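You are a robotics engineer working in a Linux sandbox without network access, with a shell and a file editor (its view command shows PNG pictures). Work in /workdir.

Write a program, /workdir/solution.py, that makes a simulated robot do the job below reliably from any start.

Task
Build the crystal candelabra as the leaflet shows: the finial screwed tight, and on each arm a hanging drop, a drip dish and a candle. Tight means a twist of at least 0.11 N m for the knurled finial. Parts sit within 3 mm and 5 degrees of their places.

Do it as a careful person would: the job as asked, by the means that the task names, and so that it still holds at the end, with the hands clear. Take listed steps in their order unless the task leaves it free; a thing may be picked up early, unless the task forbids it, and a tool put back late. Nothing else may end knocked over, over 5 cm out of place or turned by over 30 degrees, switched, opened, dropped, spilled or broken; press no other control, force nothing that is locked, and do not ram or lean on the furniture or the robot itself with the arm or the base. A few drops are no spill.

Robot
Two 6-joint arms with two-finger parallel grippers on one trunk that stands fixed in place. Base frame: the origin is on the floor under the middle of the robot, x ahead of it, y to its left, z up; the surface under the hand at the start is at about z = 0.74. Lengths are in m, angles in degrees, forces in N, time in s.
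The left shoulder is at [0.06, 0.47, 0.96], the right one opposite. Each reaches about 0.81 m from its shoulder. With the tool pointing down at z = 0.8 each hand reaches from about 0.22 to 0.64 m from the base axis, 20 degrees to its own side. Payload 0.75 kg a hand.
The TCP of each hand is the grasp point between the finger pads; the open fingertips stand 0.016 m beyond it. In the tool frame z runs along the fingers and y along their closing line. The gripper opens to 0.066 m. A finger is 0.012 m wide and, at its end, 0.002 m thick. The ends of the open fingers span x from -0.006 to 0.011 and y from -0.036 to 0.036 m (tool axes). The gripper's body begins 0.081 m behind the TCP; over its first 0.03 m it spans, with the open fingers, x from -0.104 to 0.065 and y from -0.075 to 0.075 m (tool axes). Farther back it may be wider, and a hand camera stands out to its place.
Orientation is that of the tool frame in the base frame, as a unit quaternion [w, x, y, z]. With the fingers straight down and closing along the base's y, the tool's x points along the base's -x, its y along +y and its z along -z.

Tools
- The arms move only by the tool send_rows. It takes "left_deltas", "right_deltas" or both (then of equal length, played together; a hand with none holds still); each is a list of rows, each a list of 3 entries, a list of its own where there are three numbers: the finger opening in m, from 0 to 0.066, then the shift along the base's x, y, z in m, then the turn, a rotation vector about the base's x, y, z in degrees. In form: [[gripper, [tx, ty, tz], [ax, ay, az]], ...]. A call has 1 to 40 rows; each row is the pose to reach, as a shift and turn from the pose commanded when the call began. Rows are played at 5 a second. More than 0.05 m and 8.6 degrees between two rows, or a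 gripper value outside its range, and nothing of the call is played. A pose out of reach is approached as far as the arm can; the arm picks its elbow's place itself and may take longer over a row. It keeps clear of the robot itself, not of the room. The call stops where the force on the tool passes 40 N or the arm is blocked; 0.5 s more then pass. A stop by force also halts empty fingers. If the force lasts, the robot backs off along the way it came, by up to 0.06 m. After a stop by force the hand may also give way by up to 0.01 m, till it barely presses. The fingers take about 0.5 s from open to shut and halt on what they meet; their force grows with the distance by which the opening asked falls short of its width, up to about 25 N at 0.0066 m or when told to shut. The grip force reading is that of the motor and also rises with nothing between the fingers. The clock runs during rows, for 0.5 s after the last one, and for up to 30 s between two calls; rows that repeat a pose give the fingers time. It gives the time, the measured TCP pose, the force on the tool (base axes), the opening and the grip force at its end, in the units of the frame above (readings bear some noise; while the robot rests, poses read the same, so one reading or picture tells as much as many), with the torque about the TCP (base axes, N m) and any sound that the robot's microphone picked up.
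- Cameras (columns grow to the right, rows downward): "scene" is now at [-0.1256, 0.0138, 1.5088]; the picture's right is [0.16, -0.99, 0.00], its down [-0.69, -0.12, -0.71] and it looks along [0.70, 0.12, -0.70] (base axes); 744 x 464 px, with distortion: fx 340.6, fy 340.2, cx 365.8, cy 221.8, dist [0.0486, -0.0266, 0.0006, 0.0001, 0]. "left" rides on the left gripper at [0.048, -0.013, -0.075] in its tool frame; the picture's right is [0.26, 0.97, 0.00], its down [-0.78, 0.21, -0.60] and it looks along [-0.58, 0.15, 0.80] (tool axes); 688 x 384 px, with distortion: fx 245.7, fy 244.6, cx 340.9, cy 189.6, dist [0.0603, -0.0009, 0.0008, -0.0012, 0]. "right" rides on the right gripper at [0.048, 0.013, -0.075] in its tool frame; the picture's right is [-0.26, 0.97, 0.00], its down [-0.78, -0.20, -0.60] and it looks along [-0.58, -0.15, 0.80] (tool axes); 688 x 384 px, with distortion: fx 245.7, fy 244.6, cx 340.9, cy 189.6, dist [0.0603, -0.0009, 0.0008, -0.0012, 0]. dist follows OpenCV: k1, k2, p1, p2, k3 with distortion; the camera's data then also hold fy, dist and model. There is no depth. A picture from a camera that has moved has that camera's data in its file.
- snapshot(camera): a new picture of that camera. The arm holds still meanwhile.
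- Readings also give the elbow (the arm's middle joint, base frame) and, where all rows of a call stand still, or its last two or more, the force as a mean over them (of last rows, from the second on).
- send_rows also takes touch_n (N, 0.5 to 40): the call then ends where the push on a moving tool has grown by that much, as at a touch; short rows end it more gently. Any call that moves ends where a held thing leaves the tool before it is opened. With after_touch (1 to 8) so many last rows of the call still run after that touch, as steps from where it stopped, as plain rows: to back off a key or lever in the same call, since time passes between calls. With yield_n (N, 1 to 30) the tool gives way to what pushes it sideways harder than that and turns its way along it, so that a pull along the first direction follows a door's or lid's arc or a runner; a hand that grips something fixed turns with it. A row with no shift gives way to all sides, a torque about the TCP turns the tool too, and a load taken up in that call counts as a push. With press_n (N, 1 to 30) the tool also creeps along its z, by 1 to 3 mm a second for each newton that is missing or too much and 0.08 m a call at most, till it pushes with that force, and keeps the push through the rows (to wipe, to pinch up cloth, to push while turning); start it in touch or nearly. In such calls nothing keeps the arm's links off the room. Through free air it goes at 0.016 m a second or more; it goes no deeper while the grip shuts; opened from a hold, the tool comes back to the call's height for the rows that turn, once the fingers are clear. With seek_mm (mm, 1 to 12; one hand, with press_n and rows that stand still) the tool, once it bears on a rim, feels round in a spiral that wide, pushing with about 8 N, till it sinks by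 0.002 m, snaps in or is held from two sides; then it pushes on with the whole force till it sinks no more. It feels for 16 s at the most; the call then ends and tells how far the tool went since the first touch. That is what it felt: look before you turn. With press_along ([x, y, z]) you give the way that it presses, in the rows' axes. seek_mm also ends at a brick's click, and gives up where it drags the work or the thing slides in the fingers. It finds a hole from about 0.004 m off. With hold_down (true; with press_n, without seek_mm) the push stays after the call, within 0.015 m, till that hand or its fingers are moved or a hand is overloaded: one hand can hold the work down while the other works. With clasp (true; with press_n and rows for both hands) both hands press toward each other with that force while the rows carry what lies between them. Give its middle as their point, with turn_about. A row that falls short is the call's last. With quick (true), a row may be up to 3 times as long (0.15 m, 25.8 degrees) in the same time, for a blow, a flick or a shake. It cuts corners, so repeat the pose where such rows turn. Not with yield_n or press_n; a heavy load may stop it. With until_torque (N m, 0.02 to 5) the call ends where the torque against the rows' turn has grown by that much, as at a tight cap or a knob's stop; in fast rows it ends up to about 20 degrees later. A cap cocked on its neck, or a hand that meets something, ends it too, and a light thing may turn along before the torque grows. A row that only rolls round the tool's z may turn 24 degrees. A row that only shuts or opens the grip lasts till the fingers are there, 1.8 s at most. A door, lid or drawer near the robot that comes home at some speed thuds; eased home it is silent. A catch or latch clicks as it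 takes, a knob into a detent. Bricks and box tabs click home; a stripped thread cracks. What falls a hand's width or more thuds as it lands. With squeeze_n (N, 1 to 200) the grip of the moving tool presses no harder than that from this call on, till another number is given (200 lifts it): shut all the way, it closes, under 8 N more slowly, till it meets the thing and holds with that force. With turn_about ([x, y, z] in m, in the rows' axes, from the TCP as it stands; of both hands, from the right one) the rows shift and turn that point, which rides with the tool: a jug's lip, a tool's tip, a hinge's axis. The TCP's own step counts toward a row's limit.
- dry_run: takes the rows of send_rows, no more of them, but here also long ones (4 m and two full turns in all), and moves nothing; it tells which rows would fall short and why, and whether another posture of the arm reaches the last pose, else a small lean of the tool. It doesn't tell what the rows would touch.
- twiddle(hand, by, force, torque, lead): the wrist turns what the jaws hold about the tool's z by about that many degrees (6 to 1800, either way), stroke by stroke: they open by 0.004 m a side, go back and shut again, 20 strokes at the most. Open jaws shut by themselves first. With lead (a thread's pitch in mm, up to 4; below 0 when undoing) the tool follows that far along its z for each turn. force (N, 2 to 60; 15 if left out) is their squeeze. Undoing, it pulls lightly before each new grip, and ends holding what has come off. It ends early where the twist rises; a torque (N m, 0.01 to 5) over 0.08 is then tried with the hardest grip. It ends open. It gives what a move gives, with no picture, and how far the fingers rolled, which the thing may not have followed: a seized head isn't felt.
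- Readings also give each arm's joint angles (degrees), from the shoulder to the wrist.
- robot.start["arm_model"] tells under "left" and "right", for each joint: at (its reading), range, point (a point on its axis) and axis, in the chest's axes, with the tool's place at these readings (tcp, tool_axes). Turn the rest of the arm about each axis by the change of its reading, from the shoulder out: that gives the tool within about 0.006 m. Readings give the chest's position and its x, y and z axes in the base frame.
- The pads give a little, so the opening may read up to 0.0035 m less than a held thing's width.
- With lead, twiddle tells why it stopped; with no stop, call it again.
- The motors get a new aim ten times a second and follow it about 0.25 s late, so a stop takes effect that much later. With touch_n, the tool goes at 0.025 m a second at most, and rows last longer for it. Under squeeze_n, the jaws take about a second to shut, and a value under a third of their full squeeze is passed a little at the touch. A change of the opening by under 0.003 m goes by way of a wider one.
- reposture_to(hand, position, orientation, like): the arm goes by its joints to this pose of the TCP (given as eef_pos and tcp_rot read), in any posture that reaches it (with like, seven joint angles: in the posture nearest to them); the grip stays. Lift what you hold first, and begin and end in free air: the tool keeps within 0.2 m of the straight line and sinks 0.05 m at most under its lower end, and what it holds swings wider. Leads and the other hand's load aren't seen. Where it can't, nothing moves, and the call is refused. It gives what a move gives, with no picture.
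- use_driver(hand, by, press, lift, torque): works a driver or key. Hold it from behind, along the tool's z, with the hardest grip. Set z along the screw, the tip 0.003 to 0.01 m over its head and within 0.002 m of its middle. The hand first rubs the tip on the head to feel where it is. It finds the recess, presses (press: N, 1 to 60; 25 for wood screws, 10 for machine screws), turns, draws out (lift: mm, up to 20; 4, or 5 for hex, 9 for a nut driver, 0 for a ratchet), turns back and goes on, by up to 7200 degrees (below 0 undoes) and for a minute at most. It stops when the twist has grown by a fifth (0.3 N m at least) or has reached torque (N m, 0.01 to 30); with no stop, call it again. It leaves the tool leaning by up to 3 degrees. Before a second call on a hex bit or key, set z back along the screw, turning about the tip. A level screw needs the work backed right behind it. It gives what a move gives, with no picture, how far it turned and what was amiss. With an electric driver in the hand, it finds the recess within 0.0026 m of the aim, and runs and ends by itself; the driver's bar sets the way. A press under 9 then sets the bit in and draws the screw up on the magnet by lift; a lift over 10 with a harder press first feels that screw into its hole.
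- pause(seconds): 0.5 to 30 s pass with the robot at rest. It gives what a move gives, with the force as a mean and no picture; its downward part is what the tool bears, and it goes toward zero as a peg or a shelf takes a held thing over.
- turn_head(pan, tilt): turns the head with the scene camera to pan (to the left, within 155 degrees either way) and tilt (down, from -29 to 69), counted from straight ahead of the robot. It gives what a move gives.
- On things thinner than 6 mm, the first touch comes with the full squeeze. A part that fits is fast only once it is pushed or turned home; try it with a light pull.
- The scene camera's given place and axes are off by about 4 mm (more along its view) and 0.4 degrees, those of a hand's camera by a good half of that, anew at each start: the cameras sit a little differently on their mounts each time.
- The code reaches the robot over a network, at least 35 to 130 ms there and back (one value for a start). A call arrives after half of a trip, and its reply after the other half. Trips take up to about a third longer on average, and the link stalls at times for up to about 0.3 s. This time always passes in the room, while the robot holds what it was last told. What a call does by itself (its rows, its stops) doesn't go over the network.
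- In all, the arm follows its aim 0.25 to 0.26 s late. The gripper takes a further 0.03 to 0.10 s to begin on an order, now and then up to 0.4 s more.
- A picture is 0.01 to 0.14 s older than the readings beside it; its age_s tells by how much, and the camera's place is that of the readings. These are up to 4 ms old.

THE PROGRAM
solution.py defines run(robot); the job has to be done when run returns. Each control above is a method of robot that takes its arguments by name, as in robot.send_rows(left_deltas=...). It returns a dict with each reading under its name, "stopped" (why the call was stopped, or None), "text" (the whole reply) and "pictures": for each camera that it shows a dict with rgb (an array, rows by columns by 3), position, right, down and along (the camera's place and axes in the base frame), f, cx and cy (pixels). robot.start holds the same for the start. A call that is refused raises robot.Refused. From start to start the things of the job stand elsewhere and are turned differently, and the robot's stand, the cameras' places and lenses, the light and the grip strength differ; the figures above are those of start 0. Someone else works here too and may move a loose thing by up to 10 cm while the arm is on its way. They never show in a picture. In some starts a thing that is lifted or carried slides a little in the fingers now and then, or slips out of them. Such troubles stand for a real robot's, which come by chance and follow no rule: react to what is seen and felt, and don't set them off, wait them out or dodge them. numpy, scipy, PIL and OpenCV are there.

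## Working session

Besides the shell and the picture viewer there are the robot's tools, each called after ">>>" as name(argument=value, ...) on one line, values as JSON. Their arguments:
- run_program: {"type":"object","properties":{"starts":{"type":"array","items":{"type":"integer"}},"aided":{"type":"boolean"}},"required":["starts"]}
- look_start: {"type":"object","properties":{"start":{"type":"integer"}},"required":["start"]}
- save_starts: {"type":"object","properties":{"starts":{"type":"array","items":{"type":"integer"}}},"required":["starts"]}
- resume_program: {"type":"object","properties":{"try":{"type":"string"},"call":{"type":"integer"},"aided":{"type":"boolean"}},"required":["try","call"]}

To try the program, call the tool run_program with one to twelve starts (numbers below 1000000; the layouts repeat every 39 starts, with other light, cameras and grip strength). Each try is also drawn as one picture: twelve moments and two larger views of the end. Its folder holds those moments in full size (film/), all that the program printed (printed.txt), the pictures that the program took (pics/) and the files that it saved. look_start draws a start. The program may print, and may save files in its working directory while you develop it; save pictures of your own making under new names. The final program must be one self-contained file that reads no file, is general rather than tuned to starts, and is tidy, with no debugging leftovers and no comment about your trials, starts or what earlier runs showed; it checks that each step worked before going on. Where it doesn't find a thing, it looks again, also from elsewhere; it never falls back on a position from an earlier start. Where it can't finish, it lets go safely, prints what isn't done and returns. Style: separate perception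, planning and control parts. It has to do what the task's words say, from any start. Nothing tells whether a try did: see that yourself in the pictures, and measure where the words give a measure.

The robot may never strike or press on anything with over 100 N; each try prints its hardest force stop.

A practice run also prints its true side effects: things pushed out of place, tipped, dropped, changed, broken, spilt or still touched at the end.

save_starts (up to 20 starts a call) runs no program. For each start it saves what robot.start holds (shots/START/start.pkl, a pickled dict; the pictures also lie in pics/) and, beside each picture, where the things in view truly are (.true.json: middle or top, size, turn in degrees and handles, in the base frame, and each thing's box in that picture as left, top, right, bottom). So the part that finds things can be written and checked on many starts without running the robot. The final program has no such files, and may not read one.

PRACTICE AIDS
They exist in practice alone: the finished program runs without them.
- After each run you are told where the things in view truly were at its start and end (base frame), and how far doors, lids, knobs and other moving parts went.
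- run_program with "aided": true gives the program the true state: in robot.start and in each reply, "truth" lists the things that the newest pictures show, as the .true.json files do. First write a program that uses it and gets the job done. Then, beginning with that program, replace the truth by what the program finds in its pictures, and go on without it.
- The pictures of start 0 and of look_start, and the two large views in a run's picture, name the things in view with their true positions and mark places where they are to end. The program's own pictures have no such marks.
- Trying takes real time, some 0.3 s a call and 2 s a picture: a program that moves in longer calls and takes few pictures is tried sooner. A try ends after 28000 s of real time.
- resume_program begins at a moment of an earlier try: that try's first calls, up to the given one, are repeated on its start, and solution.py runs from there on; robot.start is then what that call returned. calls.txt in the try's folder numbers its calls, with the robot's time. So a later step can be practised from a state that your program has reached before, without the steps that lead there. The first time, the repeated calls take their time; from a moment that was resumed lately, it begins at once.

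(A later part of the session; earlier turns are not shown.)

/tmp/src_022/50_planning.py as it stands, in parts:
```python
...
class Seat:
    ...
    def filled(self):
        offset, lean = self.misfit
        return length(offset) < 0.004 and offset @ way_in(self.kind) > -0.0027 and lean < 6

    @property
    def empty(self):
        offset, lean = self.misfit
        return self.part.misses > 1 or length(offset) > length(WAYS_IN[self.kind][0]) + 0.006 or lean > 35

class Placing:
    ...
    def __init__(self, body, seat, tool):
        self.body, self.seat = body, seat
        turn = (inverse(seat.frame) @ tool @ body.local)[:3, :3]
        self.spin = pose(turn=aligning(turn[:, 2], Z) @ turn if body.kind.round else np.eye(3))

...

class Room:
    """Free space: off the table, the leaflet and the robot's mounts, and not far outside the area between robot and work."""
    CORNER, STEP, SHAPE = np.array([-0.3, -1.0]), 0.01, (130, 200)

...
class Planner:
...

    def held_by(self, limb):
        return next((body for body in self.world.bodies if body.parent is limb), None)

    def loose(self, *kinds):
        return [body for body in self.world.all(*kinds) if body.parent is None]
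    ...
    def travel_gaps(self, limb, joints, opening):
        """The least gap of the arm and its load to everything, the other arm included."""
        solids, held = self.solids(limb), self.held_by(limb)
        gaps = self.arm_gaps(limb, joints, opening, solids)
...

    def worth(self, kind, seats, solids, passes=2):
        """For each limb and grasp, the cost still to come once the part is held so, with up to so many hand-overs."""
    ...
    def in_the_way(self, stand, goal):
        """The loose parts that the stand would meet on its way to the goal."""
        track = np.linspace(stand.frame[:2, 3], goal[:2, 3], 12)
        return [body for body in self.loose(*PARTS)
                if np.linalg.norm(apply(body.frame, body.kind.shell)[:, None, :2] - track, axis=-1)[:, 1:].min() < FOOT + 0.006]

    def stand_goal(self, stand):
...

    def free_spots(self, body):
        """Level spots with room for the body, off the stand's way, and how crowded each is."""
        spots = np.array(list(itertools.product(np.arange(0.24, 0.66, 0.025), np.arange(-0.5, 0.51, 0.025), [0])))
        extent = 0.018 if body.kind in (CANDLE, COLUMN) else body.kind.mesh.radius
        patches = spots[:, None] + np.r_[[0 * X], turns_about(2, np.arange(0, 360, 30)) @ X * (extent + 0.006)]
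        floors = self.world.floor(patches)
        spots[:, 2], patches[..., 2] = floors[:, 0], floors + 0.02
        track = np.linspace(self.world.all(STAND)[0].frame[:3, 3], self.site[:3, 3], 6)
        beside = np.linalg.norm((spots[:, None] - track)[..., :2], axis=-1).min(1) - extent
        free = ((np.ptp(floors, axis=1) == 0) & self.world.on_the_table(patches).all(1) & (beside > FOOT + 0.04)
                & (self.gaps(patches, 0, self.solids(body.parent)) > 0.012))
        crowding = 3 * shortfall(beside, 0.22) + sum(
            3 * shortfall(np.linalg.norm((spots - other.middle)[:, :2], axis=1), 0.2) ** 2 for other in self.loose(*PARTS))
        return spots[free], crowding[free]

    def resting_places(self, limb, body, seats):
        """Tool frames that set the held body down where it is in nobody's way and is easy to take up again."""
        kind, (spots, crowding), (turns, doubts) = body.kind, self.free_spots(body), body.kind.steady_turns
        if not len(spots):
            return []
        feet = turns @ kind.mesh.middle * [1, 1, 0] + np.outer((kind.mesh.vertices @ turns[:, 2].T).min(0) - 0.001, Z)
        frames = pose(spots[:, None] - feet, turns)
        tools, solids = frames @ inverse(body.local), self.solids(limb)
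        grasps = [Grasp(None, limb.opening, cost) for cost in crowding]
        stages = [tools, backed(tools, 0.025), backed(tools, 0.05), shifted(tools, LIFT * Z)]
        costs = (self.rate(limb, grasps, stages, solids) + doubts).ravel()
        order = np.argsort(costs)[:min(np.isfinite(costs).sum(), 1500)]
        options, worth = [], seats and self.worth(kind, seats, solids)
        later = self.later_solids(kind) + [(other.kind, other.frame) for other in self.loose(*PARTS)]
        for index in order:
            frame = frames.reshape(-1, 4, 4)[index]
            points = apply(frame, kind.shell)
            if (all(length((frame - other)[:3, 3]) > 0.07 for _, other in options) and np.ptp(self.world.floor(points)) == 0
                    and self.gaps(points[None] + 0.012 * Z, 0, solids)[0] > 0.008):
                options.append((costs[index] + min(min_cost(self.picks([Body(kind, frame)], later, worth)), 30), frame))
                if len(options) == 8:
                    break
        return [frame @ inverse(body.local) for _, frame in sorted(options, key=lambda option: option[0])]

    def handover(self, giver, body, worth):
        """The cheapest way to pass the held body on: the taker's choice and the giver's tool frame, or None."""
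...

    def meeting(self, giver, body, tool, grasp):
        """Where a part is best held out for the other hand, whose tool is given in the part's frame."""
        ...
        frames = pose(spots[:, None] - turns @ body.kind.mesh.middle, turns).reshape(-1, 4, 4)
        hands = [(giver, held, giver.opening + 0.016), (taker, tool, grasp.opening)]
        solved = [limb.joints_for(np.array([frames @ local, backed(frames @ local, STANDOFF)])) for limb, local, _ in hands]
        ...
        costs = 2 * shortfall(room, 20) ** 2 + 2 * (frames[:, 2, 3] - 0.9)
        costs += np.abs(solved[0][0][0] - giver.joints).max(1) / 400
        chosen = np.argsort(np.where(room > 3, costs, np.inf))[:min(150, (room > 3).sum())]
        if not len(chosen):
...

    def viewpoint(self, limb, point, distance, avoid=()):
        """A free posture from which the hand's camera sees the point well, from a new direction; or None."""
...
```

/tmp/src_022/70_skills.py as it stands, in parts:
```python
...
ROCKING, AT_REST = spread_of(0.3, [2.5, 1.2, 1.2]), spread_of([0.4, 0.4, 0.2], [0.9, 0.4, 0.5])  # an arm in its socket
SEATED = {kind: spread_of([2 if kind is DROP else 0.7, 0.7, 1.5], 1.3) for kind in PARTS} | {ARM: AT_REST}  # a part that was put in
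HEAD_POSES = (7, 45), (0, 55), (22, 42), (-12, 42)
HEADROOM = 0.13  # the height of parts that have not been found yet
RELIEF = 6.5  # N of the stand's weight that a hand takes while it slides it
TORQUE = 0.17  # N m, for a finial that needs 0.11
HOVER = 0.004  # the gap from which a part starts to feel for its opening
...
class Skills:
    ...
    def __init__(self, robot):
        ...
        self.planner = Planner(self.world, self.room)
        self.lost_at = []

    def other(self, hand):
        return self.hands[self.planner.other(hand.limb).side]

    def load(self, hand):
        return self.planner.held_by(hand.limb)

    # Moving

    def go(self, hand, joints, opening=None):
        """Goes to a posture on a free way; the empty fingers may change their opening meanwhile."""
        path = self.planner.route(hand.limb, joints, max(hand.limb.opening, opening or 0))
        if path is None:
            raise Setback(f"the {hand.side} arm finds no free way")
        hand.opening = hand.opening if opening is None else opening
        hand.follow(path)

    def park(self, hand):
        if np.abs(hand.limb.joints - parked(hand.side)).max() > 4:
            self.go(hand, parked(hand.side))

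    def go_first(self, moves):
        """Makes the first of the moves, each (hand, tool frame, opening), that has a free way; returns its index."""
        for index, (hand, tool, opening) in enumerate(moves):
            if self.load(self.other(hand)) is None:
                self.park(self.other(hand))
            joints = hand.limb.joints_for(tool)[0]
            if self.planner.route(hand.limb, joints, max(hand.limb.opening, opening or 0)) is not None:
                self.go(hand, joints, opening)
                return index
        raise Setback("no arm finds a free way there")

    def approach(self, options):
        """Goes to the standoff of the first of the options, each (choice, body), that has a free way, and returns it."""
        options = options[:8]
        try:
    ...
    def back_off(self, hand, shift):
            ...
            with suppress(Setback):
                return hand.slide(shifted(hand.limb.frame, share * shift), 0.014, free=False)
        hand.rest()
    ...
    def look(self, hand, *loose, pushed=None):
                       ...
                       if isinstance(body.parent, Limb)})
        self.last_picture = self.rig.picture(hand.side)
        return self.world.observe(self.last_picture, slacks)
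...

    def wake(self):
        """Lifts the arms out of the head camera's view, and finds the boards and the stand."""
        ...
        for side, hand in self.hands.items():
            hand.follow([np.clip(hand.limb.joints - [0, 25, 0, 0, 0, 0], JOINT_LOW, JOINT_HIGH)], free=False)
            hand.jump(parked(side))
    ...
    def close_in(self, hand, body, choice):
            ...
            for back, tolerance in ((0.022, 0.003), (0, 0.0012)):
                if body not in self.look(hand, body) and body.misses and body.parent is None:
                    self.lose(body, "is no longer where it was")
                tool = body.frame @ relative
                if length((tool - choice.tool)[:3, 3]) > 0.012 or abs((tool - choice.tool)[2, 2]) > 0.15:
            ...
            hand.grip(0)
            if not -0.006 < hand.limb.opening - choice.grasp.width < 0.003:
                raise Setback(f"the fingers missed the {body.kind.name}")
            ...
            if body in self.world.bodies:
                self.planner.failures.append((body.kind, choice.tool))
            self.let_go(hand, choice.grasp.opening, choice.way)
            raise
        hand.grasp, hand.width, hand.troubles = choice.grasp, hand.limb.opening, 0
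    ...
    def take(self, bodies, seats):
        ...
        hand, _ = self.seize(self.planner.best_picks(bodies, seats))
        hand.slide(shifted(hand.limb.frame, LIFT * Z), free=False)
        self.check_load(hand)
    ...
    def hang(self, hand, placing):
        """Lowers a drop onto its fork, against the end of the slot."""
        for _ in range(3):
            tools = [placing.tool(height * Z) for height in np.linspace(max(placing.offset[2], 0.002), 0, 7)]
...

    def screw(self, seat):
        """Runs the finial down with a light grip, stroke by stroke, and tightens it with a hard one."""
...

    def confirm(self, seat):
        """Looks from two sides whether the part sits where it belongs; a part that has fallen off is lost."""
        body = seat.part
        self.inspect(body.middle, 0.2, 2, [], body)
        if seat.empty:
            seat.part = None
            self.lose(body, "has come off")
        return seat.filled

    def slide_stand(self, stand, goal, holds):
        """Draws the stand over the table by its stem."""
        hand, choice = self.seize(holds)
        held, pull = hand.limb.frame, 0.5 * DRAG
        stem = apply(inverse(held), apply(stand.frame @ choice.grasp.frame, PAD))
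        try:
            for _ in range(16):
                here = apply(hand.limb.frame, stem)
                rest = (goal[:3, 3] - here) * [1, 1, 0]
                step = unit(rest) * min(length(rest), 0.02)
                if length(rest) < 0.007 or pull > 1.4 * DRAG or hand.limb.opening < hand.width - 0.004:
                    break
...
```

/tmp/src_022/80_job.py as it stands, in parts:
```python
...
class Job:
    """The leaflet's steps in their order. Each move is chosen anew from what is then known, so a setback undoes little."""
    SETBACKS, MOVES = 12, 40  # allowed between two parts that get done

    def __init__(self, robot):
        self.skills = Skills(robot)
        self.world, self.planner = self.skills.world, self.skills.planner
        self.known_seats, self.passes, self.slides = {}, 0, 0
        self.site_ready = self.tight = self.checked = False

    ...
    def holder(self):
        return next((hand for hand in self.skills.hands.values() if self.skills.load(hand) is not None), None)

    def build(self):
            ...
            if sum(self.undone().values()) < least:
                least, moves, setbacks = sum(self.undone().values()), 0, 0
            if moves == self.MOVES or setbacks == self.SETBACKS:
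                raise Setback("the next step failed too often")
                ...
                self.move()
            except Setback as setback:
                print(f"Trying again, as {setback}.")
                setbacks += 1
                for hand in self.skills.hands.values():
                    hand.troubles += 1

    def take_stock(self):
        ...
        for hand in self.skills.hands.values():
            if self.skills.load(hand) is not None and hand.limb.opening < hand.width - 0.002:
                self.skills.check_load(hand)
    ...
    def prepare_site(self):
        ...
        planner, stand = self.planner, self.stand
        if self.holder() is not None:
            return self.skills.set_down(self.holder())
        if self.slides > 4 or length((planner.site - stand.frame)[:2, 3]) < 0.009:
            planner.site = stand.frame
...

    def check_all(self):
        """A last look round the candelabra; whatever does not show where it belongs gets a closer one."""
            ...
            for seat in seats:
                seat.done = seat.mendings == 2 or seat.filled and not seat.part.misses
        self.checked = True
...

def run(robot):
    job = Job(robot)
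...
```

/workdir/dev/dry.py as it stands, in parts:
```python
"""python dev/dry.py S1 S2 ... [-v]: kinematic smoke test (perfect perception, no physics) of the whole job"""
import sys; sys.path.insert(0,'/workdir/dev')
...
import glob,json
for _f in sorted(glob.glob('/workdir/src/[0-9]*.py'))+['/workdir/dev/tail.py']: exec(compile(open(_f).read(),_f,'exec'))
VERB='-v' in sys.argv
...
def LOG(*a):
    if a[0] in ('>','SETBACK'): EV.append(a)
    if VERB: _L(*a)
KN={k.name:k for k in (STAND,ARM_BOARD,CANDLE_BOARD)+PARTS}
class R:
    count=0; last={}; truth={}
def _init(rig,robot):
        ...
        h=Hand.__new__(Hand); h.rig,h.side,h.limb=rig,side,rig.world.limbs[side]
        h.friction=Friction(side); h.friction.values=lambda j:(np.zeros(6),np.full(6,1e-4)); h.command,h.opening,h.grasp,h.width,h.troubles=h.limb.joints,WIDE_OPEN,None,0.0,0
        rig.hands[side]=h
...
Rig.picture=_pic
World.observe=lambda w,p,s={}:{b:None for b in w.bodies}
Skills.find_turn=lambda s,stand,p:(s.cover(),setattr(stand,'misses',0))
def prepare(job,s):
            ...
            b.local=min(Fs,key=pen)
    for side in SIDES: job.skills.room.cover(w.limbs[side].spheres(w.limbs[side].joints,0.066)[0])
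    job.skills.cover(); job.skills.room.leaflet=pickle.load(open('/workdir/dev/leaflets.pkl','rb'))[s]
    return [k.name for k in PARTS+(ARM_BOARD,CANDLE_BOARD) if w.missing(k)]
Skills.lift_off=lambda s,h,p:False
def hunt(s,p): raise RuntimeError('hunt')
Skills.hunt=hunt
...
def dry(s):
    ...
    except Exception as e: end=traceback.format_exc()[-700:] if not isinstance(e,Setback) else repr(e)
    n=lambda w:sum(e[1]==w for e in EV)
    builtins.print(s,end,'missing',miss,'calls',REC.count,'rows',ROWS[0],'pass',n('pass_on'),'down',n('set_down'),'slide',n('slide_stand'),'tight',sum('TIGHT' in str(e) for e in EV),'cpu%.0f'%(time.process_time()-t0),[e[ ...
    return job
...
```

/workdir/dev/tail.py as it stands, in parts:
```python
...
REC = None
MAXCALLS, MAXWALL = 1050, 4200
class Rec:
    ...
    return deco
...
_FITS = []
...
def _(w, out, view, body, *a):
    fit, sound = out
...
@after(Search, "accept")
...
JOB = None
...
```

```bash
cd /workdir; cat > /tmp/e2.py <<'EOF'
import sys; sys.path.insert(0,'/workdir/dev')
from ed import edit
edit('src/30_pictures.py',(('    def on_level','    def from_above'),''))
edit('src/50_planning.py',
(('    def held_by(self, limb):','    def loose('),''),
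('self.solids(limb), self.held_by(limb)','self.solids(limb), self.world.held_by(limb)'),
('''        return length(offset) < 0.004 and offset @ way_in(self.kind) > -0.0027 and lean < 6
''','''        return length(offset) < 0.004 and offset @ way_in(self.kind) > -0.0022 and lean < 5
'''),
('''        return self.part.misses > 1 or length(offset)''','''        return length(offset)'''),
('''

class Room:''','''
    @property
    def entered(self):
        leeway = 0.002 if self.body.kind is FINIAL else 0.003 + np.clip(self.depth - 0.003, 0, 0.005)
        return length(self.aside) < leeway and self.depth > 0.002


class Room:'''),
('''    def worth(self, kind, seats, solids, passes=2):''','''    def deliveries(self, limb, body, grasp, seats):
        """The ways to put the held part onto each of the seats, the cheapest first."""
        held, solids = replace(grasp, frame=inverse(body.local), cost=0, spare=SPARE), self.solids(limb)
        choices = [self.placings(limb, body.kind, [held], [seat], solids)[0] for seat in seats]
        return sorted([choice for choice in choices if np.isfinite(choice.cost)], key=lambda choice: choice.cost)

    def worth(self, kind, seats, solids, passes=2):'''),
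(('    def free_spots(self','    def meeting('),'''    def free_spots(self, body):
        """Level spots with room for the body, off the stand's way, and how crowded each is."""
        spots = np.array(list(itertools.product(np.arange(0.24, 0.66, 0.025), np.arange(-0.5, 0.51, 0.025), [0])))
        extent = 0.018 if body.kind in (CANDLE, COLUMN) else min(body.kind.mesh.radius, 0.035)
        patches = spots[:, None] + np.r_[[0 * X], turns_about(2, np.arange(0, 360, 30)) @ X * (extent + 0.006)]
        floors = self.world.floor(patches)
        spots[:, 2], patches[..., 2] = floors[:, 0], floors + 0.02
        beside = self.off_track(spots) - extent
        free = ((np.ptp(floors, axis=1) == 0) & self.world.on_the_table(patches).all(1) & (beside > FOOT + 0.02)
                & (self.gaps(patches, 0, self.solids(body.parent)) > 0.012))
        crowding = 3 * shortfall(beside, 0.22) + sum(
            3 * shortfall(np.linalg.norm((spots - other.middle)[:, :2], axis=1), 0.2) ** 2 for other in self.loose(*PARTS))
        return spots[free], crowding[free]

    def off_track(self, points):
        """How far points are from the line between the stand and its site."""
        stand = self.world.all(STAND)[0].frame
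        track = np.linspace(stand[:2, 3], (stand if self.site is None else self.site)[:2, 3], 12)
        return np.linalg.norm(points[:, None, :2] - track, axis=-1).min(1)

    def resting_places(self, limb, body, seats=()):
        """Ways to set the held body down where it is in nobody's way and is easy to take up again, the cheapest first.
        Where the hand cannot bring it to lie steadily, it is let go aslant, with its lowest point on the table."""
        aslant = (turns_about(2, np.arange(0, 360, 30))[:, None, None] @ turns_about(1, 180 - np.arange(0, 61, 20))[:, None]
                  @ turns_about(2, np.arange(0, 360, 90))).reshape(-1, 3, 3) @ body.local[:3, :3]
        heights = aslant[:, 2] @ body.kind.mesh.middle - (body.kind.mesh.vertices @ aslant[:, 2].T).min(0)
        return (self.rests(limb, body, seats, *body.kind.steady_turns)
                or self.rests(limb, body, seats, aslant, 5 + 150 * heights))

    def rests(self, limb, body, seats, turns, doubts):
        kind, (spots, crowding) = body.kind, self.free_spots(body)
        if not len(spots):
            return []
        feet = turns @ kind.mesh.middle * [1, 1, 0] + np.outer((kind.mesh.vertices @ turns[:, 2].T).min(0) - 0.001, Z)
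        frames = pose(spots[:, None] - feet, turns)
        tools, solids = frames @ inverse(body.local), self.solids(limb)
        grasps = [Grasp(None, limb.opening, cost) for cost in crowding]
        stages = [tools, backed(tools, 0.025), backed(tools, 0.05), shifted(tools, LIFT * Z)]
        costs = (self.rate(limb, grasps, stages, solids) + doubts).ravel()
        choices, worth = [], seats and self.worth(kind, seats, solids)
        later = self.later_solids(kind) + [(other.kind, other.frame) for other in self.loose(*PARTS)]
        for index in np.argsort(costs)[:min(np.isfinite(costs).sum(), 3000)]:
            frame, tool = frames.reshape(-1, 4, 4)[index], tools.reshape(-1, 4, 4)[index]
            points = apply(frame, kind.shell)
            if (all(length((tool - choice.tool)[:3, 3]) > 0.07 for choice in choices) and np.ptp(self.world.floor(points)) == 0
                    and self.world.on_the_table(points).all() and self.off_track(points).min() > FOOT + 0.015
                    and self.gaps(points[None] + 0.012 * Z, 0, solids)[0] > 0.008):
                again = min(min_cost(self.picks([Body(kind, frame)], later, worth)), 20)
                choices.append(Choice(costs[index] + again, limb, None, tool))
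                if len(choices) == 8:
                    break
        return sorted(choices, key=lambda choice: choice.cost)

    def handover(self, giver, body, worth):
        """The cheapest way to pass the held body on: the taker's choice and the giver's tool frame, or None."""
        taker, kind, held = self.other(giver), body.kind, inverse(body.local)
        mine = working_hand(giver.opening)
        mine = np.concatenate([np.c_[apply(backed(held, back), mine[:, :3]), mine[:, 3]] for back in (0, 0.03)])
        options, worth = [], np.minimum(worth, 2 * RELAY_COST + kind.costs)
        for index in np.argsort(worth):
            grasp = kind.grasps[index]
            tools, yours = kind.spins @ grasp.frame, working_hand(grasp.width)
            gaps = np.min([sphere_gaps(apply(backed(tools, back), yours[:, :3]), yours[:, 3], mine[:, :3], mine[:, 3])
                           for back in (0, 0.03)], axis=0)
            costs = worth[index] + 3 * shortfall(gaps, 0.014) ** 2 + 0.5 * (1 + tools[:, :3, 2] @ held[:3, 2])
            options += [(costs[k], index, tools[k]) for k in np.argsort(costs)[:3] if gaps[k] > HAND_GAP]
            if len(options) > 80:
                break
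        best = None
        for cost, index, tool in sorted(options, key=lambda option: option[0]):
            if best is not None and cost + 0.5 > best[0].cost:
                break
            extra, frame = self.meeting(giver, body, tool, kind.grasps[index])
            if np.isfinite(extra) and (best is None or cost + extra < best[0].cost):
                best = Choice(cost + extra, taker, kind.grasps[index], frame @ tool), frame @ held
        return best

'''),
('giver.opening + 0.016), (taker','giver.opening + SPARE), (taker'),
(('    def viewpoint(self',None),'''    def viewpoints(self, limb, point, distances, dislike, busy=np.zeros((0, 4))):
        """Free postures from which the hand's camera sees the point, the best first. dislike(eyes) rates places for the
        camera, and the busy spheres are kept clear of."""
        mount = self.world.cameras[limb.side].local
        grids = np.meshgrid(np.arange(10, 101, 15), np.arange(0, 360, 20), np.arange(0, 360, 45), distances)
        leans, turns, rolls, distances = (grid.ravel() for grid in grids)
        turn = turns_about(2, turns) @ turns_about(1, 180 - leans) @ turns_about(2, rolls)
        sight = unit(mount[:3, 2] - 0.35 * mount[:3, 1])  # the picture's upper half is free of the fingers
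        eyes = point - distances[:, None] * (turn @ sight)
        joints, room = limb.joints_for(pose(eyes - turn @ mount[:3, 3], turn))
        costs = shortfall(room, 15) + np.abs((joints - limb.joints) * [1, 1, 1, 0.5, 0.5, 0.3]).max(1) / 100 + 8 * distances
        eyes, joints, costs = eyes[room > 3], joints[room > 3], costs[room > 3]
        if not len(joints):
            return joints
        lines = point + (eyes[:, None] - point) * np.linspace(0.25, 0.9, 12)[:, None]
        costs += dislike(eyes) + 2.5 * shortfall(self.gaps(lines, 0, self.solids(limb)), 0.015)
        joints = joints[np.argsort(costs)[:400]]
        free = self.travel_gaps(limb, joints, WIDE_OPEN) > 0.025
        if len(busy):
            free &= sphere_gaps(*limb.spheres(joints, WIDE_OPEN), busy[:, :3], busy[:, 3]) > 0.04
        return joints[free]

    def lookouts(self, limb, point, distance, sights):
        """Viewpoints that look down on the point, and not along the earlier sights."""
        def dislike(eyes):
            ways = unit(point - eyes)
            return 3 * np.maximum(ways[:, 2] + 0.8, 0) + sum(4 * ramp(ways @ sight, 0.75, 1) for sight in sights)
        return self.viewpoints(limb, point, [distance, 1.3 * distance], dislike)

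    def side_views(self, worker, placing):
        """Viewpoints for the free hand that show a part's way into its seat from the side, past the working hand."""
        kind, hover = placing.body.kind, placing.tool(short_of(placing.body.kind, 0))
        seated = placing.tool(np.zeros(3))
        tools = np.array([hover, placing.tool(short_of(kind, WAITING)), (hover + seated) / 2, seated, backed(seated, 0.05)])
        centres, radii = worker.spheres(worker.joints_for(tools)[0], worker.opening + 0.006)
        hands = [np.c_[each, radii] for each in centres]
        loads = [np.insert(apply(tool @ placing.body.local, kind.shell[::4]), 3, 0, axis=1) for tool in tools]
        marks = kind.core[np.argsort(np.linalg.norm(kind.core - TIPS[kind], axis=1))[:40:4]]
        marks, point = apply(hover @ placing.body.local, marks), apply(hover, placing.tip)
        own = unit(point - apply(hover, self.world.cameras[worker.side].local[:3, 3]))

        def dislike(eyes):
            ways = unit(point - eyes)
            return (3 * (ways @ placing.way) ** 2 + 2 * (ways[:, 2] + 0.4) ** 2 + 3 * ramp(np.abs(ways @ own), 0.5, 1)
                    + 5 * screened(eyes, marks, hands[0]).mean(1))
        return self.viewpoints(self.other(worker), point, [0.17, 0.23, 0.3], dislike, np.concatenate(hands + loads))
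'''),
('''        track = np.linspace(stand.frame[:2, 3], goal[:2, 3], 12)
        return [body for body in self.loose(*PARTS)
                if np.linalg.norm(apply(body.frame, body.kind.shell)[:, None, :2] - track, axis=-1)[:, 1:].min() < FOOT + 0.006]
''','''        track = np.linspace(stand.frame[:2, 3], goal[:2, 3], 12)[1:]
        return [body for body in self.loose(*PARTS) if length((goal - stand.frame)[:2, 3]) > 0
                and np.linalg.norm(apply(body.frame, body.kind.shell)[:, None, :2] - track, axis=-1).min() < FOOT + 0.006]
'''),
)
edit('src/70_skills.py',
('''SEATED = {kind: spread_of([2 if kind is DROP else 0.7, 0.7, 1.5], 1.3) for kind in PARTS} | {ARM: AT_REST}  # a part that was put in
''','''SEATED = {kind: spread_of([0.7, 0.7, 1.5], 1.3) for kind in PARTS} | {ARM: AT_REST, DROP: spread_of([2.5, 0.7, 0.4], 1)}
'''),
('''TORQUE = 0.17''','''NECK = 0.0205  # the opening below which the stand's stem is about to slip out of the fingers
TORQUE = 0.17'''),
('''        self.lost_at = []

''','''        self.lost_at, self.witness = [], None  # the witness is the free hand, where it watches the other put a part in

'''),
(('    def load(self, hand):','    # Moving'),''),
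(('    def go(self','    def approach'),'''    def go(self, hand, joints, opening=None):
        """Goes to a posture if there is a free way, and tells so; the empty fingers may change their opening meanwhile."""
        path = self.planner.route(hand.limb, joints, max(hand.limb.opening, opening or 0))
        if path is not None:
            hand.opening = hand.opening if opening is None else opening
            hand.follow(path)
        return path is not None

    def park(self, *hands):
        for hand in 2 * hands:
            if np.abs(hand.limb.joints - parked(hand.side)).max() > 4:
                self.go(hand, parked(hand.side))

    def go_first(self, moves):
        """Makes the first of the moves, each (hand, tool frame, opening), that has a free way; returns its index."""
        for index, (hand, tool, opening) in enumerate(moves):
            if self.other(hand).load is None:
                self.park(self.other(hand))
            if self.go(hand, hand.limb.joints_for(tool)[0], opening):
                return index
        raise Setback("no arm finds a free way there")

    def go_and_see(self, hand, viewpoints):
        return any(self.go(hand, joints, WIDE_OPEN) for joints in viewpoints[:16:4])

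'''),
('0.014, free=False)','0.014)'),
(('''        self.last_picture = self.rig.picture''','    def wake('),'''        return self.world.observe(self.rig.picture(hand.side), slacks)

    def overview(self):
        self.park(*self.hands.values())
        return self.world.observe(self.rig.picture("scene"))

    def inspect(self, point, distance, count, sights, *loose):
        """Pictures of a point from directions that are not among the earlier sights."""
        pictures = []
        for hand in sorted(self.hands.values(), key=lambda hand: length(shoulder(hand.side) - point)):
            while len(pictures) < count and hand.load is None:
                self.park(self.other(hand))
                if not self.go_and_see(hand, self.planner.lookouts(hand.limb, point, distance, sights)):
                    break
                pictures.append(self.look(hand, *loose))
                sights.append(unit(point - self.world.cameras[hand.side].frame[:3, 3]))
        return pictures

    def examine(self, body):
        """Close pictures from three sides settle which way round a loose part lies."""
        pictures = self.inspect(body.middle, 0.18, 3, [], body)
        if pictures and not Search(self.world, pictures, [body]).reconsider_loose(body):
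            self.lose(body, "is not where it seemed to be")
        body.sure = True

'''),
('JOINT_LOW, JOINT_HIGH)], free=False)','JOINT_LOW, JOINT_HIGH)])'),
('''                if body not in self.look(hand, body) and body.misses and body.parent is None:
''','''                self.look(hand, body)
                if body.misses and body.parent is None:
'''),
('''            if not -0.006 < hand.limb.opening - choice.grasp.width < 0.003:''','''            if not -2 < (hand.limb.opening - choice.grasp.width) / body.kind.leeway < 1:'''),
('''                self.planner.failures.append((body.kind, choice.tool))
''','''                self.planner.failures.append((body.kind, choice.tool))
                body.sure = False
'''),
(('''        hand.slide(shifted(hand.limb.frame, LIFT * Z), free''','    def screw('),'''        hand.slide(shifted(hand.limb.frame, LIFT * Z))
        self.check_load(hand)

    def check_load(self, hand, witness=None, pushed=None):
        """Makes sure that the hand still holds its part, and sees how it lies in the fingers, where it may have swung."""
        body = hand.load
        if hand.limb.opening < 0.004:
            self.lose(body, "has left the fingers")
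        pictures = [self.look(each, pushed=pushed) for each in (hand, witness) if each is not None]
        if body.misses and not any(body in picture.made_out for picture in pictures):
            pad, closing = apply(hand.limb.frame, PAD), hand.limb.frame[:3, 1]
            swings = [turned_about(body.frame, about(closing, angle), pad) for angle in range(-90, 91, 10)]
            Search(self.world, pictures, [body]).reconsider(body, swings)

    def pass_on(self, giver, choice, tool):
        """Holds the part out at this tool frame, and lets the other hand take it."""
        taker, body = self.other(giver), giver.load
        relative = inverse(tool @ body.local) @ choice.tool
        self.go_first([(giver, tool, None)])
        self.check_load(giver)
        choice.tool = body.frame @ relative
        self.seize([(choice, body)])
        self.let_go(giver, min(giver.width + SPARE, WIDE_OPEN))
        self.check_load(taker, giver)
        self.park(giver)

    # Putting

    def set_down(self, hand, choices=None):
        """Puts the held part on the first of the resting places that has a free way."""
        body, choices = hand.load, choices or self.planner.resting_places(hand.limb, hand.load)
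        place = choices[self.go_first([(hand, shifted(choice.tool, LIFT * Z), None) for choice in choices])].tool @ body.local
        hand.slide(shifted(place, 0.008 * Z) @ inverse(body.local))
        self.check_load(hand)
        hand.slide(shifted(place, -0.001 * Z) @ inverse(body.local), 0.003)
        self.world.attach(body, None)
        self.world.loosen(body, LOOSE)
        body.sure = False
        self.let_go(hand, min(hand.width + SPARE, WIDE_OPEN))
        self.look(hand, body)
        self.cover()

    def put(self, hand, choices):
        """Brings the held part onto the first of the seats that has a free way, and lets go of it."""
        placings = [Placing(hand.load, choice.seat, choice.tool) for choice in choices]
        index = self.go_first([(hand, placing.tool(short_of(hand.load.kind, WAITING)), None) for placing in placings])
        self.work_in(hand, placings[index], True)

    def mend(self, seat, removable):
        """Grips a part that is not home on its seat, and works it in again."""
        seat.mendings += 1
        hand, _ = self.seize(self.planner.mendings(seat))
        placing, seat.part = Placing(seat.part, seat, hand.limb.frame), None
        self.work_in(hand, placing, removable)

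    def work_in(self, hand, placing, removable):
        """Seats the held part under the eye of the other hand. If that fails, a removable part is taken back out."""
        try:
            other = self.other(hand)
            self.witness = None
            self.witness = other if self.go_and_see(other, self.planner.side_views(hand.limb, placing)) else None
            self.watch(hand, placing)
            if not placing.entered and removable:
                self.enter(hand, placing)
            if placing.body.kind is not FINIAL:
                self.insert(hand, placing)
        except Setback:
            placing.seat.penalty += 0.5
            if hand.load is None:
                raise
            if removable:
                self.withdraw(hand, placing)
                raise
        self.leave(hand, placing)

    def leave(self, hand, placing):
        """Lets go of a part on its seat, and looks at it."""
        body, seat, kind = placing.body, placing.seat, placing.body.kind
        short = max(-placing.offset @ way_in(kind) - 0.001, 0)
        self.world.attach(body, seat.base)
        self.world.place(body, seat.rest @ pose(-short * way_in(kind)), SEATED[kind], TIPS[kind] * (kind is DROP))
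        seat.part, body.misses = body, 0
        self.unburden(seat.base)
        self.let_go(hand, min(hand.width + SPARE, WIDE_OPEN))
        pictures = [self.look(each, body) for each in (hand, self.witness) if each is not None]
        seat.done = any(body in picture.made_out for picture in pictures) and not body.misses and seat.filled

    def unburden(self, base):
        """An arm that is no longer pushed falls back to its rest."""
        if base.kind is ARM:
            self.world.place(base, min([socket @ DROOP for socket in SOCKETS], key=lambda rest: length(rest - base.local)), AT_REST)

    def watch(self, hand, placing, pushing=False):
        """A look at the held part and its seat."""
        self.check_load(hand, self.witness, placing.seat.base if pushing else None)
        if placing.seat.base.root.misses > 1:
            raise Setback("the stand is no longer where it was")
        if placing.body.misses > 3:
            raise Setback(f"the {placing.body.kind.name} does not show in the fingers")

    def withdraw(self, hand, placing):
        """Takes the held part back along its way in."""
        kind = placing.body.kind
        if kind is DROP:
            self.back_off(hand, (WAYS_IN[kind][0, 2] - placing.offset[2]) * Z)
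        self.back_off(hand, -placing.way * max(placing.depth + WAITING, 0))
        self.unburden(placing.seat.base)

    def enter(self, hand, placing):
        """Sets the part's leading end on its opening with a light push, and circles until it has slipped in."""
        kind, drift = placing.body.kind, np.zeros(3)
        for attempt in range(5):
            if placing.depth > -HOVER / 2:
                hand.slide(shifted(hand.limb.frame, -(max(placing.depth, 0.002) + HOVER) * placing.way))
                self.unburden(placing.seat.base)
            hand.slide(placing.tool(short_of(kind, HOVER)))
            self.watch(hand, placing)
            if length(placing.aside) > 0.002:
                hand.slide(placing.tool(short_of(kind, HOVER)))
            descent = [placing.tool(short_of(kind, gap)) for gap in np.linspace(HOVER, 0, 4)[1:]]
            radii = np.r_[0, np.linspace(0.6, 2.8 + 0.4 * attempt, 31), 1.5, 0] * MM
            tools = descent + list(shifted(descent[-1], spiral(placing.way, radii) - drift))
            forces = FEELS[kind] * np.r_[0, 0, 0, np.linspace(0.75, 1.25, 32), 1.5, 1.75] * (1 + attempt / 8)
            hand.press(tools, placing.tip, np.outer(forces, placing.way))
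            self.watch(hand, placing, True)
            if placing.entered:
                return
            drift = np.clip(drift + 0.6 * placing.aside, -0.003, 0.003)
        raise Setback(f"the {kind.name} does not find its opening")

    def insert(self, hand, placing):
        """Works the part in stride by stride, circling a little so that it does not jam, and pushes it onto its seat."""
        kind, stalls = placing.body.kind, 0
        full = length(np.subtract(*WAYS_IN[kind]))
        while True:
            start = min(placing.depth, full - 0.002)
            goal = full if full - start < 1.3 * STRIDES[kind] else start + STRIDES[kind]
            depths = np.linspace(start, goal, 10 + int((goal - start) / 0.006) + 9 * stalls)
            tools = np.array([placing.tool(short_of(kind, -depth)) for depth in depths])
            radii = (1.2 + 0.6 * stalls) * MM * np.minimum(np.arange(len(depths))[::-1] / 2, 1)
            forces = np.linspace(0.75 * FEELS[kind], PUSHES[kind] if goal == full else FEELS[kind], len(depths)) * (1 + stalls / 2)
            hand.press(shifted(tools, spiral(placing.way, radii)), placing.tip, np.outer(forces, placing.way))
            self.watch(hand, placing, True)
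            stalls += placing.depth < start + 0.3 * (goal - start)
            if placing.depth > full - 0.0018 or stalls > 1 and placing.depth > full - 0.005:
                break
            if stalls > 2 or length(placing.aside) > 0.009:
                raise Setback(f"the {kind.name} sticks on its way in")
        if kind is DROP:
            self.hang(hand, placing)

    def hang(self, hand, placing):
        """Lowers a drop onto its fork, against the end of the slot."""
        for attempt in range(3):
            tools = [placing.tool(height * Z) for height in np.linspace(max(placing.offset[2], 0.002), 0, 7)]
            hand.press(tools, placing.tip, (0.5 + 0.2 * attempt) * (placing.way - np.outer(np.linspace(0, 1, 7) ** 3, Z)))
            self.watch(hand, placing, True)
            if placing.offset[0] < 0.0012 and placing.offset[2] < 0.0025 and placing.body.frame[2, 2] > 0.99:
                return
        if placing.offset[0] > 0.005 or placing.offset[2] > 0.005:
            raise Setback("the drop does not come to hang")

'''),
(('    def confirm(self','    def slide_stand'),'''    def confirm(self, seat):
        """Looks from several sides whether the part sits where it belongs; one that has come off counts as loose or lost."""
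        body, sights = seat.part, []
        pictures = self.inspect(body.middle, 0.2, 2, sights, body)
        if body.misses or not seat.filled:
            pictures += self.inspect(body.middle, 0.18, 2, sights, body)
        found, search = not body.misses, Search(self.world, pictures, [body])
        if not found:
            rest = seat.base.frame @ seat.rest
            found = search.reconsider(body, [rest, *search.lookalikes(body.kind, rest)[:1]])
        if not found or seat.empty:
            seat.part, body.sure = None, True
            self.world.attach(body, None)
            if not found:
                self.lose(body, "has come off")
            raise Setback(f"the {body.kind.name} is not on its seat")
        return seat.filled

'''),
('hand.limb.opening < hand.width - 0.004:','hand.limb.opening < NECK:'),
)
edit('src/80_job.py',
('SETBACKS, MOVES = 12, 40','SETBACKS, MOVES = 16, 70'),
('''        self.known_seats, self.passes, self.slides = {}, 0, 0
''','''        self.known_seats, self.slides = {}, 0
        self.passes = self.relays = 0  # hand-overs since the part was taken up, and times that it was set down again
'''),
('''if self.skills.load(hand) is not None), None)''','''if hand.load is not None), None)'''),
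('''                least, moves, setbacks = sum(self.undone().values()), 0, 0
''','''                least, moves, setbacks, self.relays = sum(self.undone().values()), 0, 0, 0
'''),
('''            if self.skills.load(hand) is not None and hand''','''            if hand.load is not None and hand'''),
(('''        if self.holder() is not None:
            return self.skills.set_down(self.holder())
        if self.slides''','''    def check_all'''),'''        if self.slides > 5 or length((planner.site - stand.frame)[:2, 3]) < 0.009:
            planner.site = stand.frame
        obstacles = planner.in_the_way(stand, planner.site) or planner.overshadowed()
        if planner.site is stand.frame and not obstacles:
            self.site_ready = True
        elif self.holder() is not None:
            self.skills.set_down(self.holder())
        elif obstacles := obstacles or planner.hindrances(lambda solids: min_cost(planner.stand_holds(stand, solids)), [stand]):
            self.fetch(obstacles[:1], [])
        else:
            self.slides += 1
            self.skills.slide_stand(stand, planner.site, planner.stand_holds(stand, planner.solids()))

    def work_on(self, kind):
        """One move toward getting a kind of part mounted."""
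        hand, free = self.holder(), [seat for seat in self.seats(kind) if seat.part is None]
        doubtful = [seat for seat in self.seats(kind) if seat.part is not None and not seat.done]
        if hand is not None and hand.load.kind is kind and free and hand.load.misses <= 3:
            self.deliver(hand, free)
        elif hand is not None:
            self.skills.set_down(hand)
        elif doubtful:
            self.settle(doubtful[0])
        elif not free:
            self.skills.screw(self.seats(FINIAL)[0])
            self.tight = True
        elif self.planner.loose(kind):
            self.fetch(self.planner.loose(kind), free)
        else:
            self.skills.hunt([])
            if not self.planner.loose(kind):
                raise Setback(f"no loose {kind.name} was in sight")

    def fetch(self, bodies, seats):
        """Takes up one of these parts, or first one that is in their way; before that, makes sure how they lie."""
        hindrances = all(body.sure for body in bodies) and self.planner.hindering(bodies)
        if hindrances:
            bodies, seats = hindrances[-1:], []
        if all(body.sure for body in bodies):
            self.passes = 0
            self.skills.take(bodies, seats)
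        else:
            self.skills.examine(next(body for body in bodies if not body.sure))

    def deliver(self, hand, seats):
        """Puts the held part in, or changes the grasp on it by a hand-over or by way of the table, whichever is cheapest."""
        planner, limb, body = self.planner, hand.limb, hand.load
        choices = planner.deliveries(limb, body, hand.grasp, seats)
        direct = choices[0].cost + 1.5 * hand.troubles if choices else np.inf
        passing, plan = HANDOVER_COST - 1 + 1.5 * self.passes, None
        if direct > passing + 2:
            worth = planner.worth(body.kind, seats, planner.solids(limb), 1)[planner.other(limb)]
            plan = planner.handover(limb, body, worth) if direct > passing + 1 + worth.min() or not choices else None
        passing += plan[0].cost if plan else np.inf
        places = planner.resting_places(limb, body, seats) if min(direct, passing) > RELAY_COST + 3 * self.relays else []
        if places and places[0].cost + 2 + 3 * self.relays < min(direct, passing):
            self.relays += 1
            self.skills.set_down(hand, places)
        elif passing < direct:
            self.passes += 1
            self.skills.pass_on(hand, *plan)
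        else:
            self.skills.put(hand, choices)

    def settle(self, seat):
        """Looks again at a part that was not seen to sit right, and works it in again if need be."""
        if self.skills.confirm(seat) or seat.kind is FINIAL and not self.tight:
            seat.done = True
        elif seat.mendings == self.MENDINGS:
            print(f"A {seat.kind.name} goes in no farther; it may not sit quite right.")
            seat.done = True
        elif seat.kind is FINIAL:
            seat.mendings, seat.done, self.tight = seat.mendings + 1, True, False
        else:
            above = self.seats(PARTS[PARTS.index(seat.kind) + 1]) if seat.kind in (COLUMN, ARM, DISH) else []
            self.skills.mend(seat, not any(other.part for other in above))

'''),
('seat.done = seat.mendings == 2 or','seat.done = seat.mendings == self.MENDINGS or'),
('''# allowed between two parts that get done
''','''# allowed between two parts that get done
    MENDINGS = 3  # allowed for one seat
'''),
('''                for hand in self.skills.hands.values():
                    self.skills.park(hand)
''','''                self.skills.park(*self.skills.hands.values())
'''),
)
EOF
python /tmp/e2.py; grep -n "self.load(\|skills.load\|free=\|last_picture\|friction\b" src/*
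```

```text
src/20_models.py:343:    """By how many degrees the joints must be led on against the weight of hand and load, and against their friction
src/20_models.py:347:    friction = [0.14, 0.25, 0.37, 0.13, 0.19, 0.15] + np.abs(arm) * [0, 1.8, 0, 1.14, 0, 0]
src/20_models.py:348:    return sag + directions * friction + strain(side, joints, PAD, weight * Z)
src/60_control.py:66:        """Leads the joints through the postures, at most pace metres a row, allowing for their friction."""
src/60_control.py:113:        """Draws a heavy thing toward this tool frame, with a force to spare for its friction; True if the arm stopped."""
```

```bash
cd /workdir; export OMP_NUM_THREADS=1 OPENBLAS_NUM_THREADS=1; cat > /tmp/e3.py <<'EOF'
import sys; sys.path.insert(0,'/workdir/dev')
from ed import edit
edit('src/50_planning.py',
('''        self.body, self.seat = body, seat
''','''        self.body, self.seat = body, seat
        self.witness = None  # the free hand, once it watches from the side
'''),
('''        costs += np.abs(solved[0][0][0] - giver.joints).max(1) / 400
''','''        costs += np.abs(solved[0][0][0] - giver.joints).max(1) / 400 + self.random.uniform(0, 0.15, len(costs))
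'''))
edit('src/70_skills.py',
('''        self.lost_at, self.witness = [], None  # the witness is the free hand, where it watches the other put a part in
''','''        self.lost_at = []
'''),
('''            other = self.other(hand)
            self.witness = None
            self.witness = other if self.go_and_see(other, self.planner.side_views(hand.limb, placing)) else None
''','''            if self.go_and_see(self.other(hand), self.planner.side_views(hand.limb, placing)):
                placing.witness = self.other(hand)
'''),
('(hand, self.witness) if each','(hand, placing.witness) if each'),
('self.check_load(hand, self.witness,','self.check_load(hand, placing.witness,'))
edit('src/80_job.py',
('''            except Setback as setback:
                print(f"Trying again''','''            except (Setback, np.linalg.LinAlgError) as setback:
                print(f"Trying again'''),
(('        for _ in range(3):','def run('),'''        for _ in range(4):
            with suppress(Setback):
                if self.holder() is not None:
                    self.skills.set_down(self.holder())
        with suppress(Setback):
            self.skills.park(*self.skills.hands.values())


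'''))
edit('dev/tail.py',
('MAXCALLS, MAXWALL = 1050, 4200','MAXCALLS, MAXWALL = 1400, 5400'),
('"mend", "hang", "confirm")','"mend", "hang", "confirm", "examine")'),
('''    fit, sound = out
''','''    fit, sound = out, out is not None and out.sound
'''),
(('@after(Search, "accept")','@after(Hand, "slide")'),'''@after(Search, "move")
def _(s, out, body, fit):
    LOG("  found", short(body), apply(fit.frame, body.kind.mesh.middle).round(3).tolist(), f"tilt{angle_between(fit.frame[:3, 2], Z):.0f} s{fit.support:.2f} c{fit.colour:.2f} n{fit.points}")
_RANK = []
@after(Search, "ranked")
def _(s, out, *a): _RANK[:] = out
@after(Search, "reconsider")
def _(s, out, body, *a): LOG("  reconsider", short(body), out, [f"w{v.weight:.2f} m{v.merit:.2f} tilt{angle_between(v.fit.frame[:3, 2], Z):.0f}" for v in _RANK[:6]])
@after(Planner, "side_views")
def _(p, out, worker, placing):
    if len(out):
        eye = apply(p.other(worker).linkage(out[0])[0], p.world.cameras[p.other(worker).side].local[:3, 3]); ray = apply(placing.tool(short_of(placing.body.kind, 0)), placing.tip) - eye
        LOG("  witness", len(out), f"dist {length(ray):.2f} way {angle_between(ray, placing.way):.0f} own {angle_between(ray, placing.body.middle - p.world.cameras[worker.side].frame[:3, 3]):.0f}")
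    else: LOG("  witness NONE")
@after(Planner, "route")
def _(p, out, limb, *a):
    if out is None: LOG("  no route", limb.side)
'''),
('h.command - h.friction.lead(h.limb.joints)','h.command - h.aim(h.limb.joints) + h.limb.joints'),
(('@after(Skills, "lift_off")','_init = Setback'),''),
('"" if out else "UNSEEN", ','"MISSES" * p.body.misses, '))
edit('dev/dry.py',
('h.friction=Friction(side); h.friction.values=lambda j:(np.zeros(6),np.full(6,1e-4)); ',''),
('class R:','def lead(side,joints,directions,weight): return directions*np.full(6,1e-4)\nclass R:'),
('World.observe=lambda w,p,s={}:{b:None for b in w.bodies}','''class Pic: pass
def _obs(w,p,s={}):
    p=Pic(); p.made_out=set(w.bodies); return p
World.observe=_obs
class Search:
    def __init__(s,*a): pass
    def reconsider_loose(s,b): return True'''),
("Skills.lift_off=lambda s,h,p:False\n",""),
("    if a[0] in ('>','SETBACK'): EV.append(a)","    if a[0] in ('>','SETBACK','  witness','  witness NONE','  no route'): EV.append(a)"),
("    n=lambda w:sum(e[1]==w for e in EV)","    n=lambda w:sum(e[1:2]==(w,) for e in EV)"),
("'tight',","'nowit',sum(e[0]=='  witness NONE' for e in EV),'noroute',sum(e[0]=='  no route' for e in EV),'tight',"),
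("    for side in SIDES: job.skills.room","    for b in w.all(DROP,CANDLE): b.sure=True\n    for side in SIDES: job.skills.room"),
)
EOF
python /tmp/e3.py; time python dev/dry.py 3 -v > /tmp/o.txt; tail -3 /tmp/o.txt; grep -v "slide err\|grip\|roll\|press err\|WATCH" /tmp/o.txt | cut -c1-170 | head -120
```

```text
                                                                      ^^^^^^^^^^^^^
AttributeError: 'NoneType' object has no attribute 'width'
 missing [] calls 434 rows 4021 pass 0 down 0 slide 0 nowit 1 noroute 0 tight 0 cpu49 []
[0] stand at [451.0, 193.0] goal [451.0, 193.0]
[0] > examine colu20 cpu2
[0] > inspect     colu20 cpu2
[6] > take ['colu20']  cpu2
[7] > close_in left colu20 <left c0.8 w33 h0.0 lean15 tool15 at[0.639, 0.419, 0.812]> cpu4
[14] > put left <left c0.6 w33 h0.0 lean15 tool15 at[0.451, 0.192, 0.931]> cpu4
[15]   witness 163 dist 0.17 way 83 own 110
[25] > insert left colu20 cpu5
[28] > leave left colu20 cpu5
[33]   seated? colu20 [0.0, 0.0, 0.0] lean 0.0 misses 0 True
[33] > examine fini21 cpu5
[33] > inspect     fini21 cpu5
[41] > take ['fini21']  cpu6
[42] > close_in left fini21 <left c2.9 w28 h0.0 lean90 tool3 at[0.413, 0.612, 0.762]> cpu8
[49] > put left <left c0.6 w28 h0.0 lean90 tool90 at[0.444, 0.189, 0.984]> cpu8
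[50]   witness 37 dist 0.30 way 68 own 82
[59] > leave left fini21 cpu10
[64]   seated? fini21 [0.0, 0.0, 0.0] lean 0.0 misses 0 True
[64] > screw fini21 cpu10
[138] > confirm fini21 cpu11
[138] > inspect     fini21 cpu11
[142]   seated? fini21 [0.0, 0.0, 0.0] lean 0.0 misses 0 True
[142] > examine arm8 cpu11
[142] > inspect     arm8 cpu11
[148] > examine arm12 cpu11
[148] > inspect     arm12 cpu11
[154] > examine arm16 cpu11
[154] > inspect     arm16 cpu11
[160] > take ['arm8', 'arm12', 'arm16']  cpu12
[161] > close_in left arm12 <left c2.1 w28 h0.0 lean15 tool15 at[0.461, 0.42, 0.837]> cpu19
[168] > put left <left c1.0 w28 h0.0 lean15 tool15 at[0.352, 0.153, 0.912]> cpu19
[169]   witness 8 dist 0.30 way 79 own 78
[178] > insert left arm12 cpu20
[187] > leave left arm12 cpu20
[192]   seated? arm12 [0.0, -0.0, 0.0] lean 0.0 misses 0 True
[192] > take ['arm8', 'arm16']  cpu20
[194] > close_in left arm16 <left c2.4 w28 h0.0 lean75 tool9 at[0.533, 0.578, 0.779]> cpu24
[201] > put left <left c1.4 w28 h0.0 lean75 tool75 at[0.463, 0.299, 0.904]> cpu24
[202]   witness 85 dist 0.23 way 70 own 93
[211] > insert left arm16 cpu25
[220] > leave left arm16 cpu25
[225]   seated? arm16 [0.0, -0.0, 0.0] lean 0.0 misses 0 True
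[225] > take ['arm8']  cpu25
[227] > close_in left arm8 <left c8.0 w28 h5 lean15 tool12 at[0.355, 0.413, 0.839]> cpu28
[234] > put left <left c6.7 w28 h5 lean15 tool15 at[0.532, 0.122, 0.914]> cpu28
[235]   witness 73 dist 0.23 way 79 own 98
[244] > insert left arm8 cpu31
[253] > leave left arm8 cpu31
[258]   seated? arm8 [0.0, 0.0, 0.0] lean 0.0 misses 0 True
[258] > take ['drop9', 'drop13', 'drop17']  cpu31
[260] > close_in left drop9 <left c1.0 w15 h0.0 lean15 tool15 at[0.318, -0.093, 0.838]> cpu33
[267] > put left <left c0.8 w15 h0.0 lean15 tool13 at[0.48, 0.343, 0.891]> cpu33
[269]   witness NONE
[274] > insert left drop9 cpu36
[276] > hang left drop9 cpu36
[278] > leave left drop9 cpu36
[282]   seated? drop9 [0.0, 0.0, 0.0] lean 0.0 misses 0 True
[282] > take ['drop13', 'drop17']  cpu36
[284] > close_in right drop13 <right c1.2 w15 h0.0 lean45 tool46 at[0.31, -0.17, 0.836]> cpu36
[291] > put right <right c1.0 w15 h0.0 lean45 tool47 at[0.303, 0.143, 0.89]> cpu37
[292]   witness 41 dist 0.23 way 104 own 89
[301] > insert right drop13 cpu37
[304] > hang right drop13 cpu37
[307] > leave right drop13 cpu37
[312]   seated? drop13 [0.0, 0.0, 0.0] lean 0.0 misses 0 True
[312] > take ['drop17']  cpu37
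[315] > close_in right drop17 <right c4.9 w15 h0.0 lean60 tool59 at[0.313, -0.256, 0.835]> cpu38
[322] > put right <right c4.6 w15 h0.0 lean60 tool61 at[0.563, 0.087, 0.888]> cpu39
[323]   witness 85 dist 0.23 way 105 own 102
[332] > insert right drop17 cpu40
[335] > hang right drop17 cpu40
[338] > leave right drop17 cpu40
[343]   seated? drop17 [0.0, 0.0, 0.0] lean 0.0 misses 0 True
[343] > examine dish10 cpu40
[343] > inspect     dish10 cpu40
[350] > examine dish14 cpu42
[350] > inspect     dish14 cpu42
[358] > examine dish18 cpu42
[358] > inspect     dish18 cpu42
[366] > take ['dish10', 'dish14', 'dish18']  cpu43
[369] > close_in left dish14 <left c1.9 w54 h0.0 lean0 tool0 at[0.349, 0.015, 0.758]> cpu44
[376] > put left <left c0.2 w54 h0.0 lean0 tool2 at[0.474, 0.296, 0.907]> cpu44
[377]   witness 37 dist 0.30 way 72 own 65
[387] > insert left dish14 cpu46
[390] > leave left dish14 cpu46
[395]   seated? dish14 [0.0, 0.0, 0.0] lean 0.0 misses 0 True
[395] > take ['dish10', 'dish18']  cpu46
[398] > close_in right dish18 <right c2.4 w54 h0.0 lean45 tool45 at[0.433, -0.141, 0.772]> cpu47
[405] > put right <right c0.4 w54 h0.0 lean45 tool47 at[0.346, 0.156, 0.907]> cpu47
[406]   witness 132 dist 0.17 way 101 own 116
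[416] > insert right dish18 cpu47
[419] > leave right dish18 cpu47
[424]   seated? dish18 [0.0, 0.0, 0.0] lean 0.0 misses 0 True
[424] > take ['dish10']  cpu47
[427] > close_in right dish10 <right c9.4 w54 h0.0 lean0 tool24 at[0.553, -0.324, 0.765]> cpu49
3 dir/dev/tail.py", line 49, in brief
    if isinstance(a, list) and a and isinstance(a[0], Choice): return brief(a[0])
                                                                      ~~~~~^^^^^^
  File "/workdir/dev/tail.py", line 48, in brief
    if isinstance(a, Choice): return f"<{a.limb.side} c{a.cost:.1f} w{a.grasp.width*1e3:.0f} h{a.grasp.handicap} lean{angle_between(a.grasp.frame[:3, 2], -Z):.0f} tool{an
                                                                      ^^^^^^^^^^^^^
AttributeError: 'NoneType' object has no attribute 'width'
 missing [] calls 434 rows 4021 pass 0 down 0 slide 0 nowit 1 noroute 0 tight 0 cpu49 []
real	0m50.431s
user	0m42.777s
sys	0m7.503s
```

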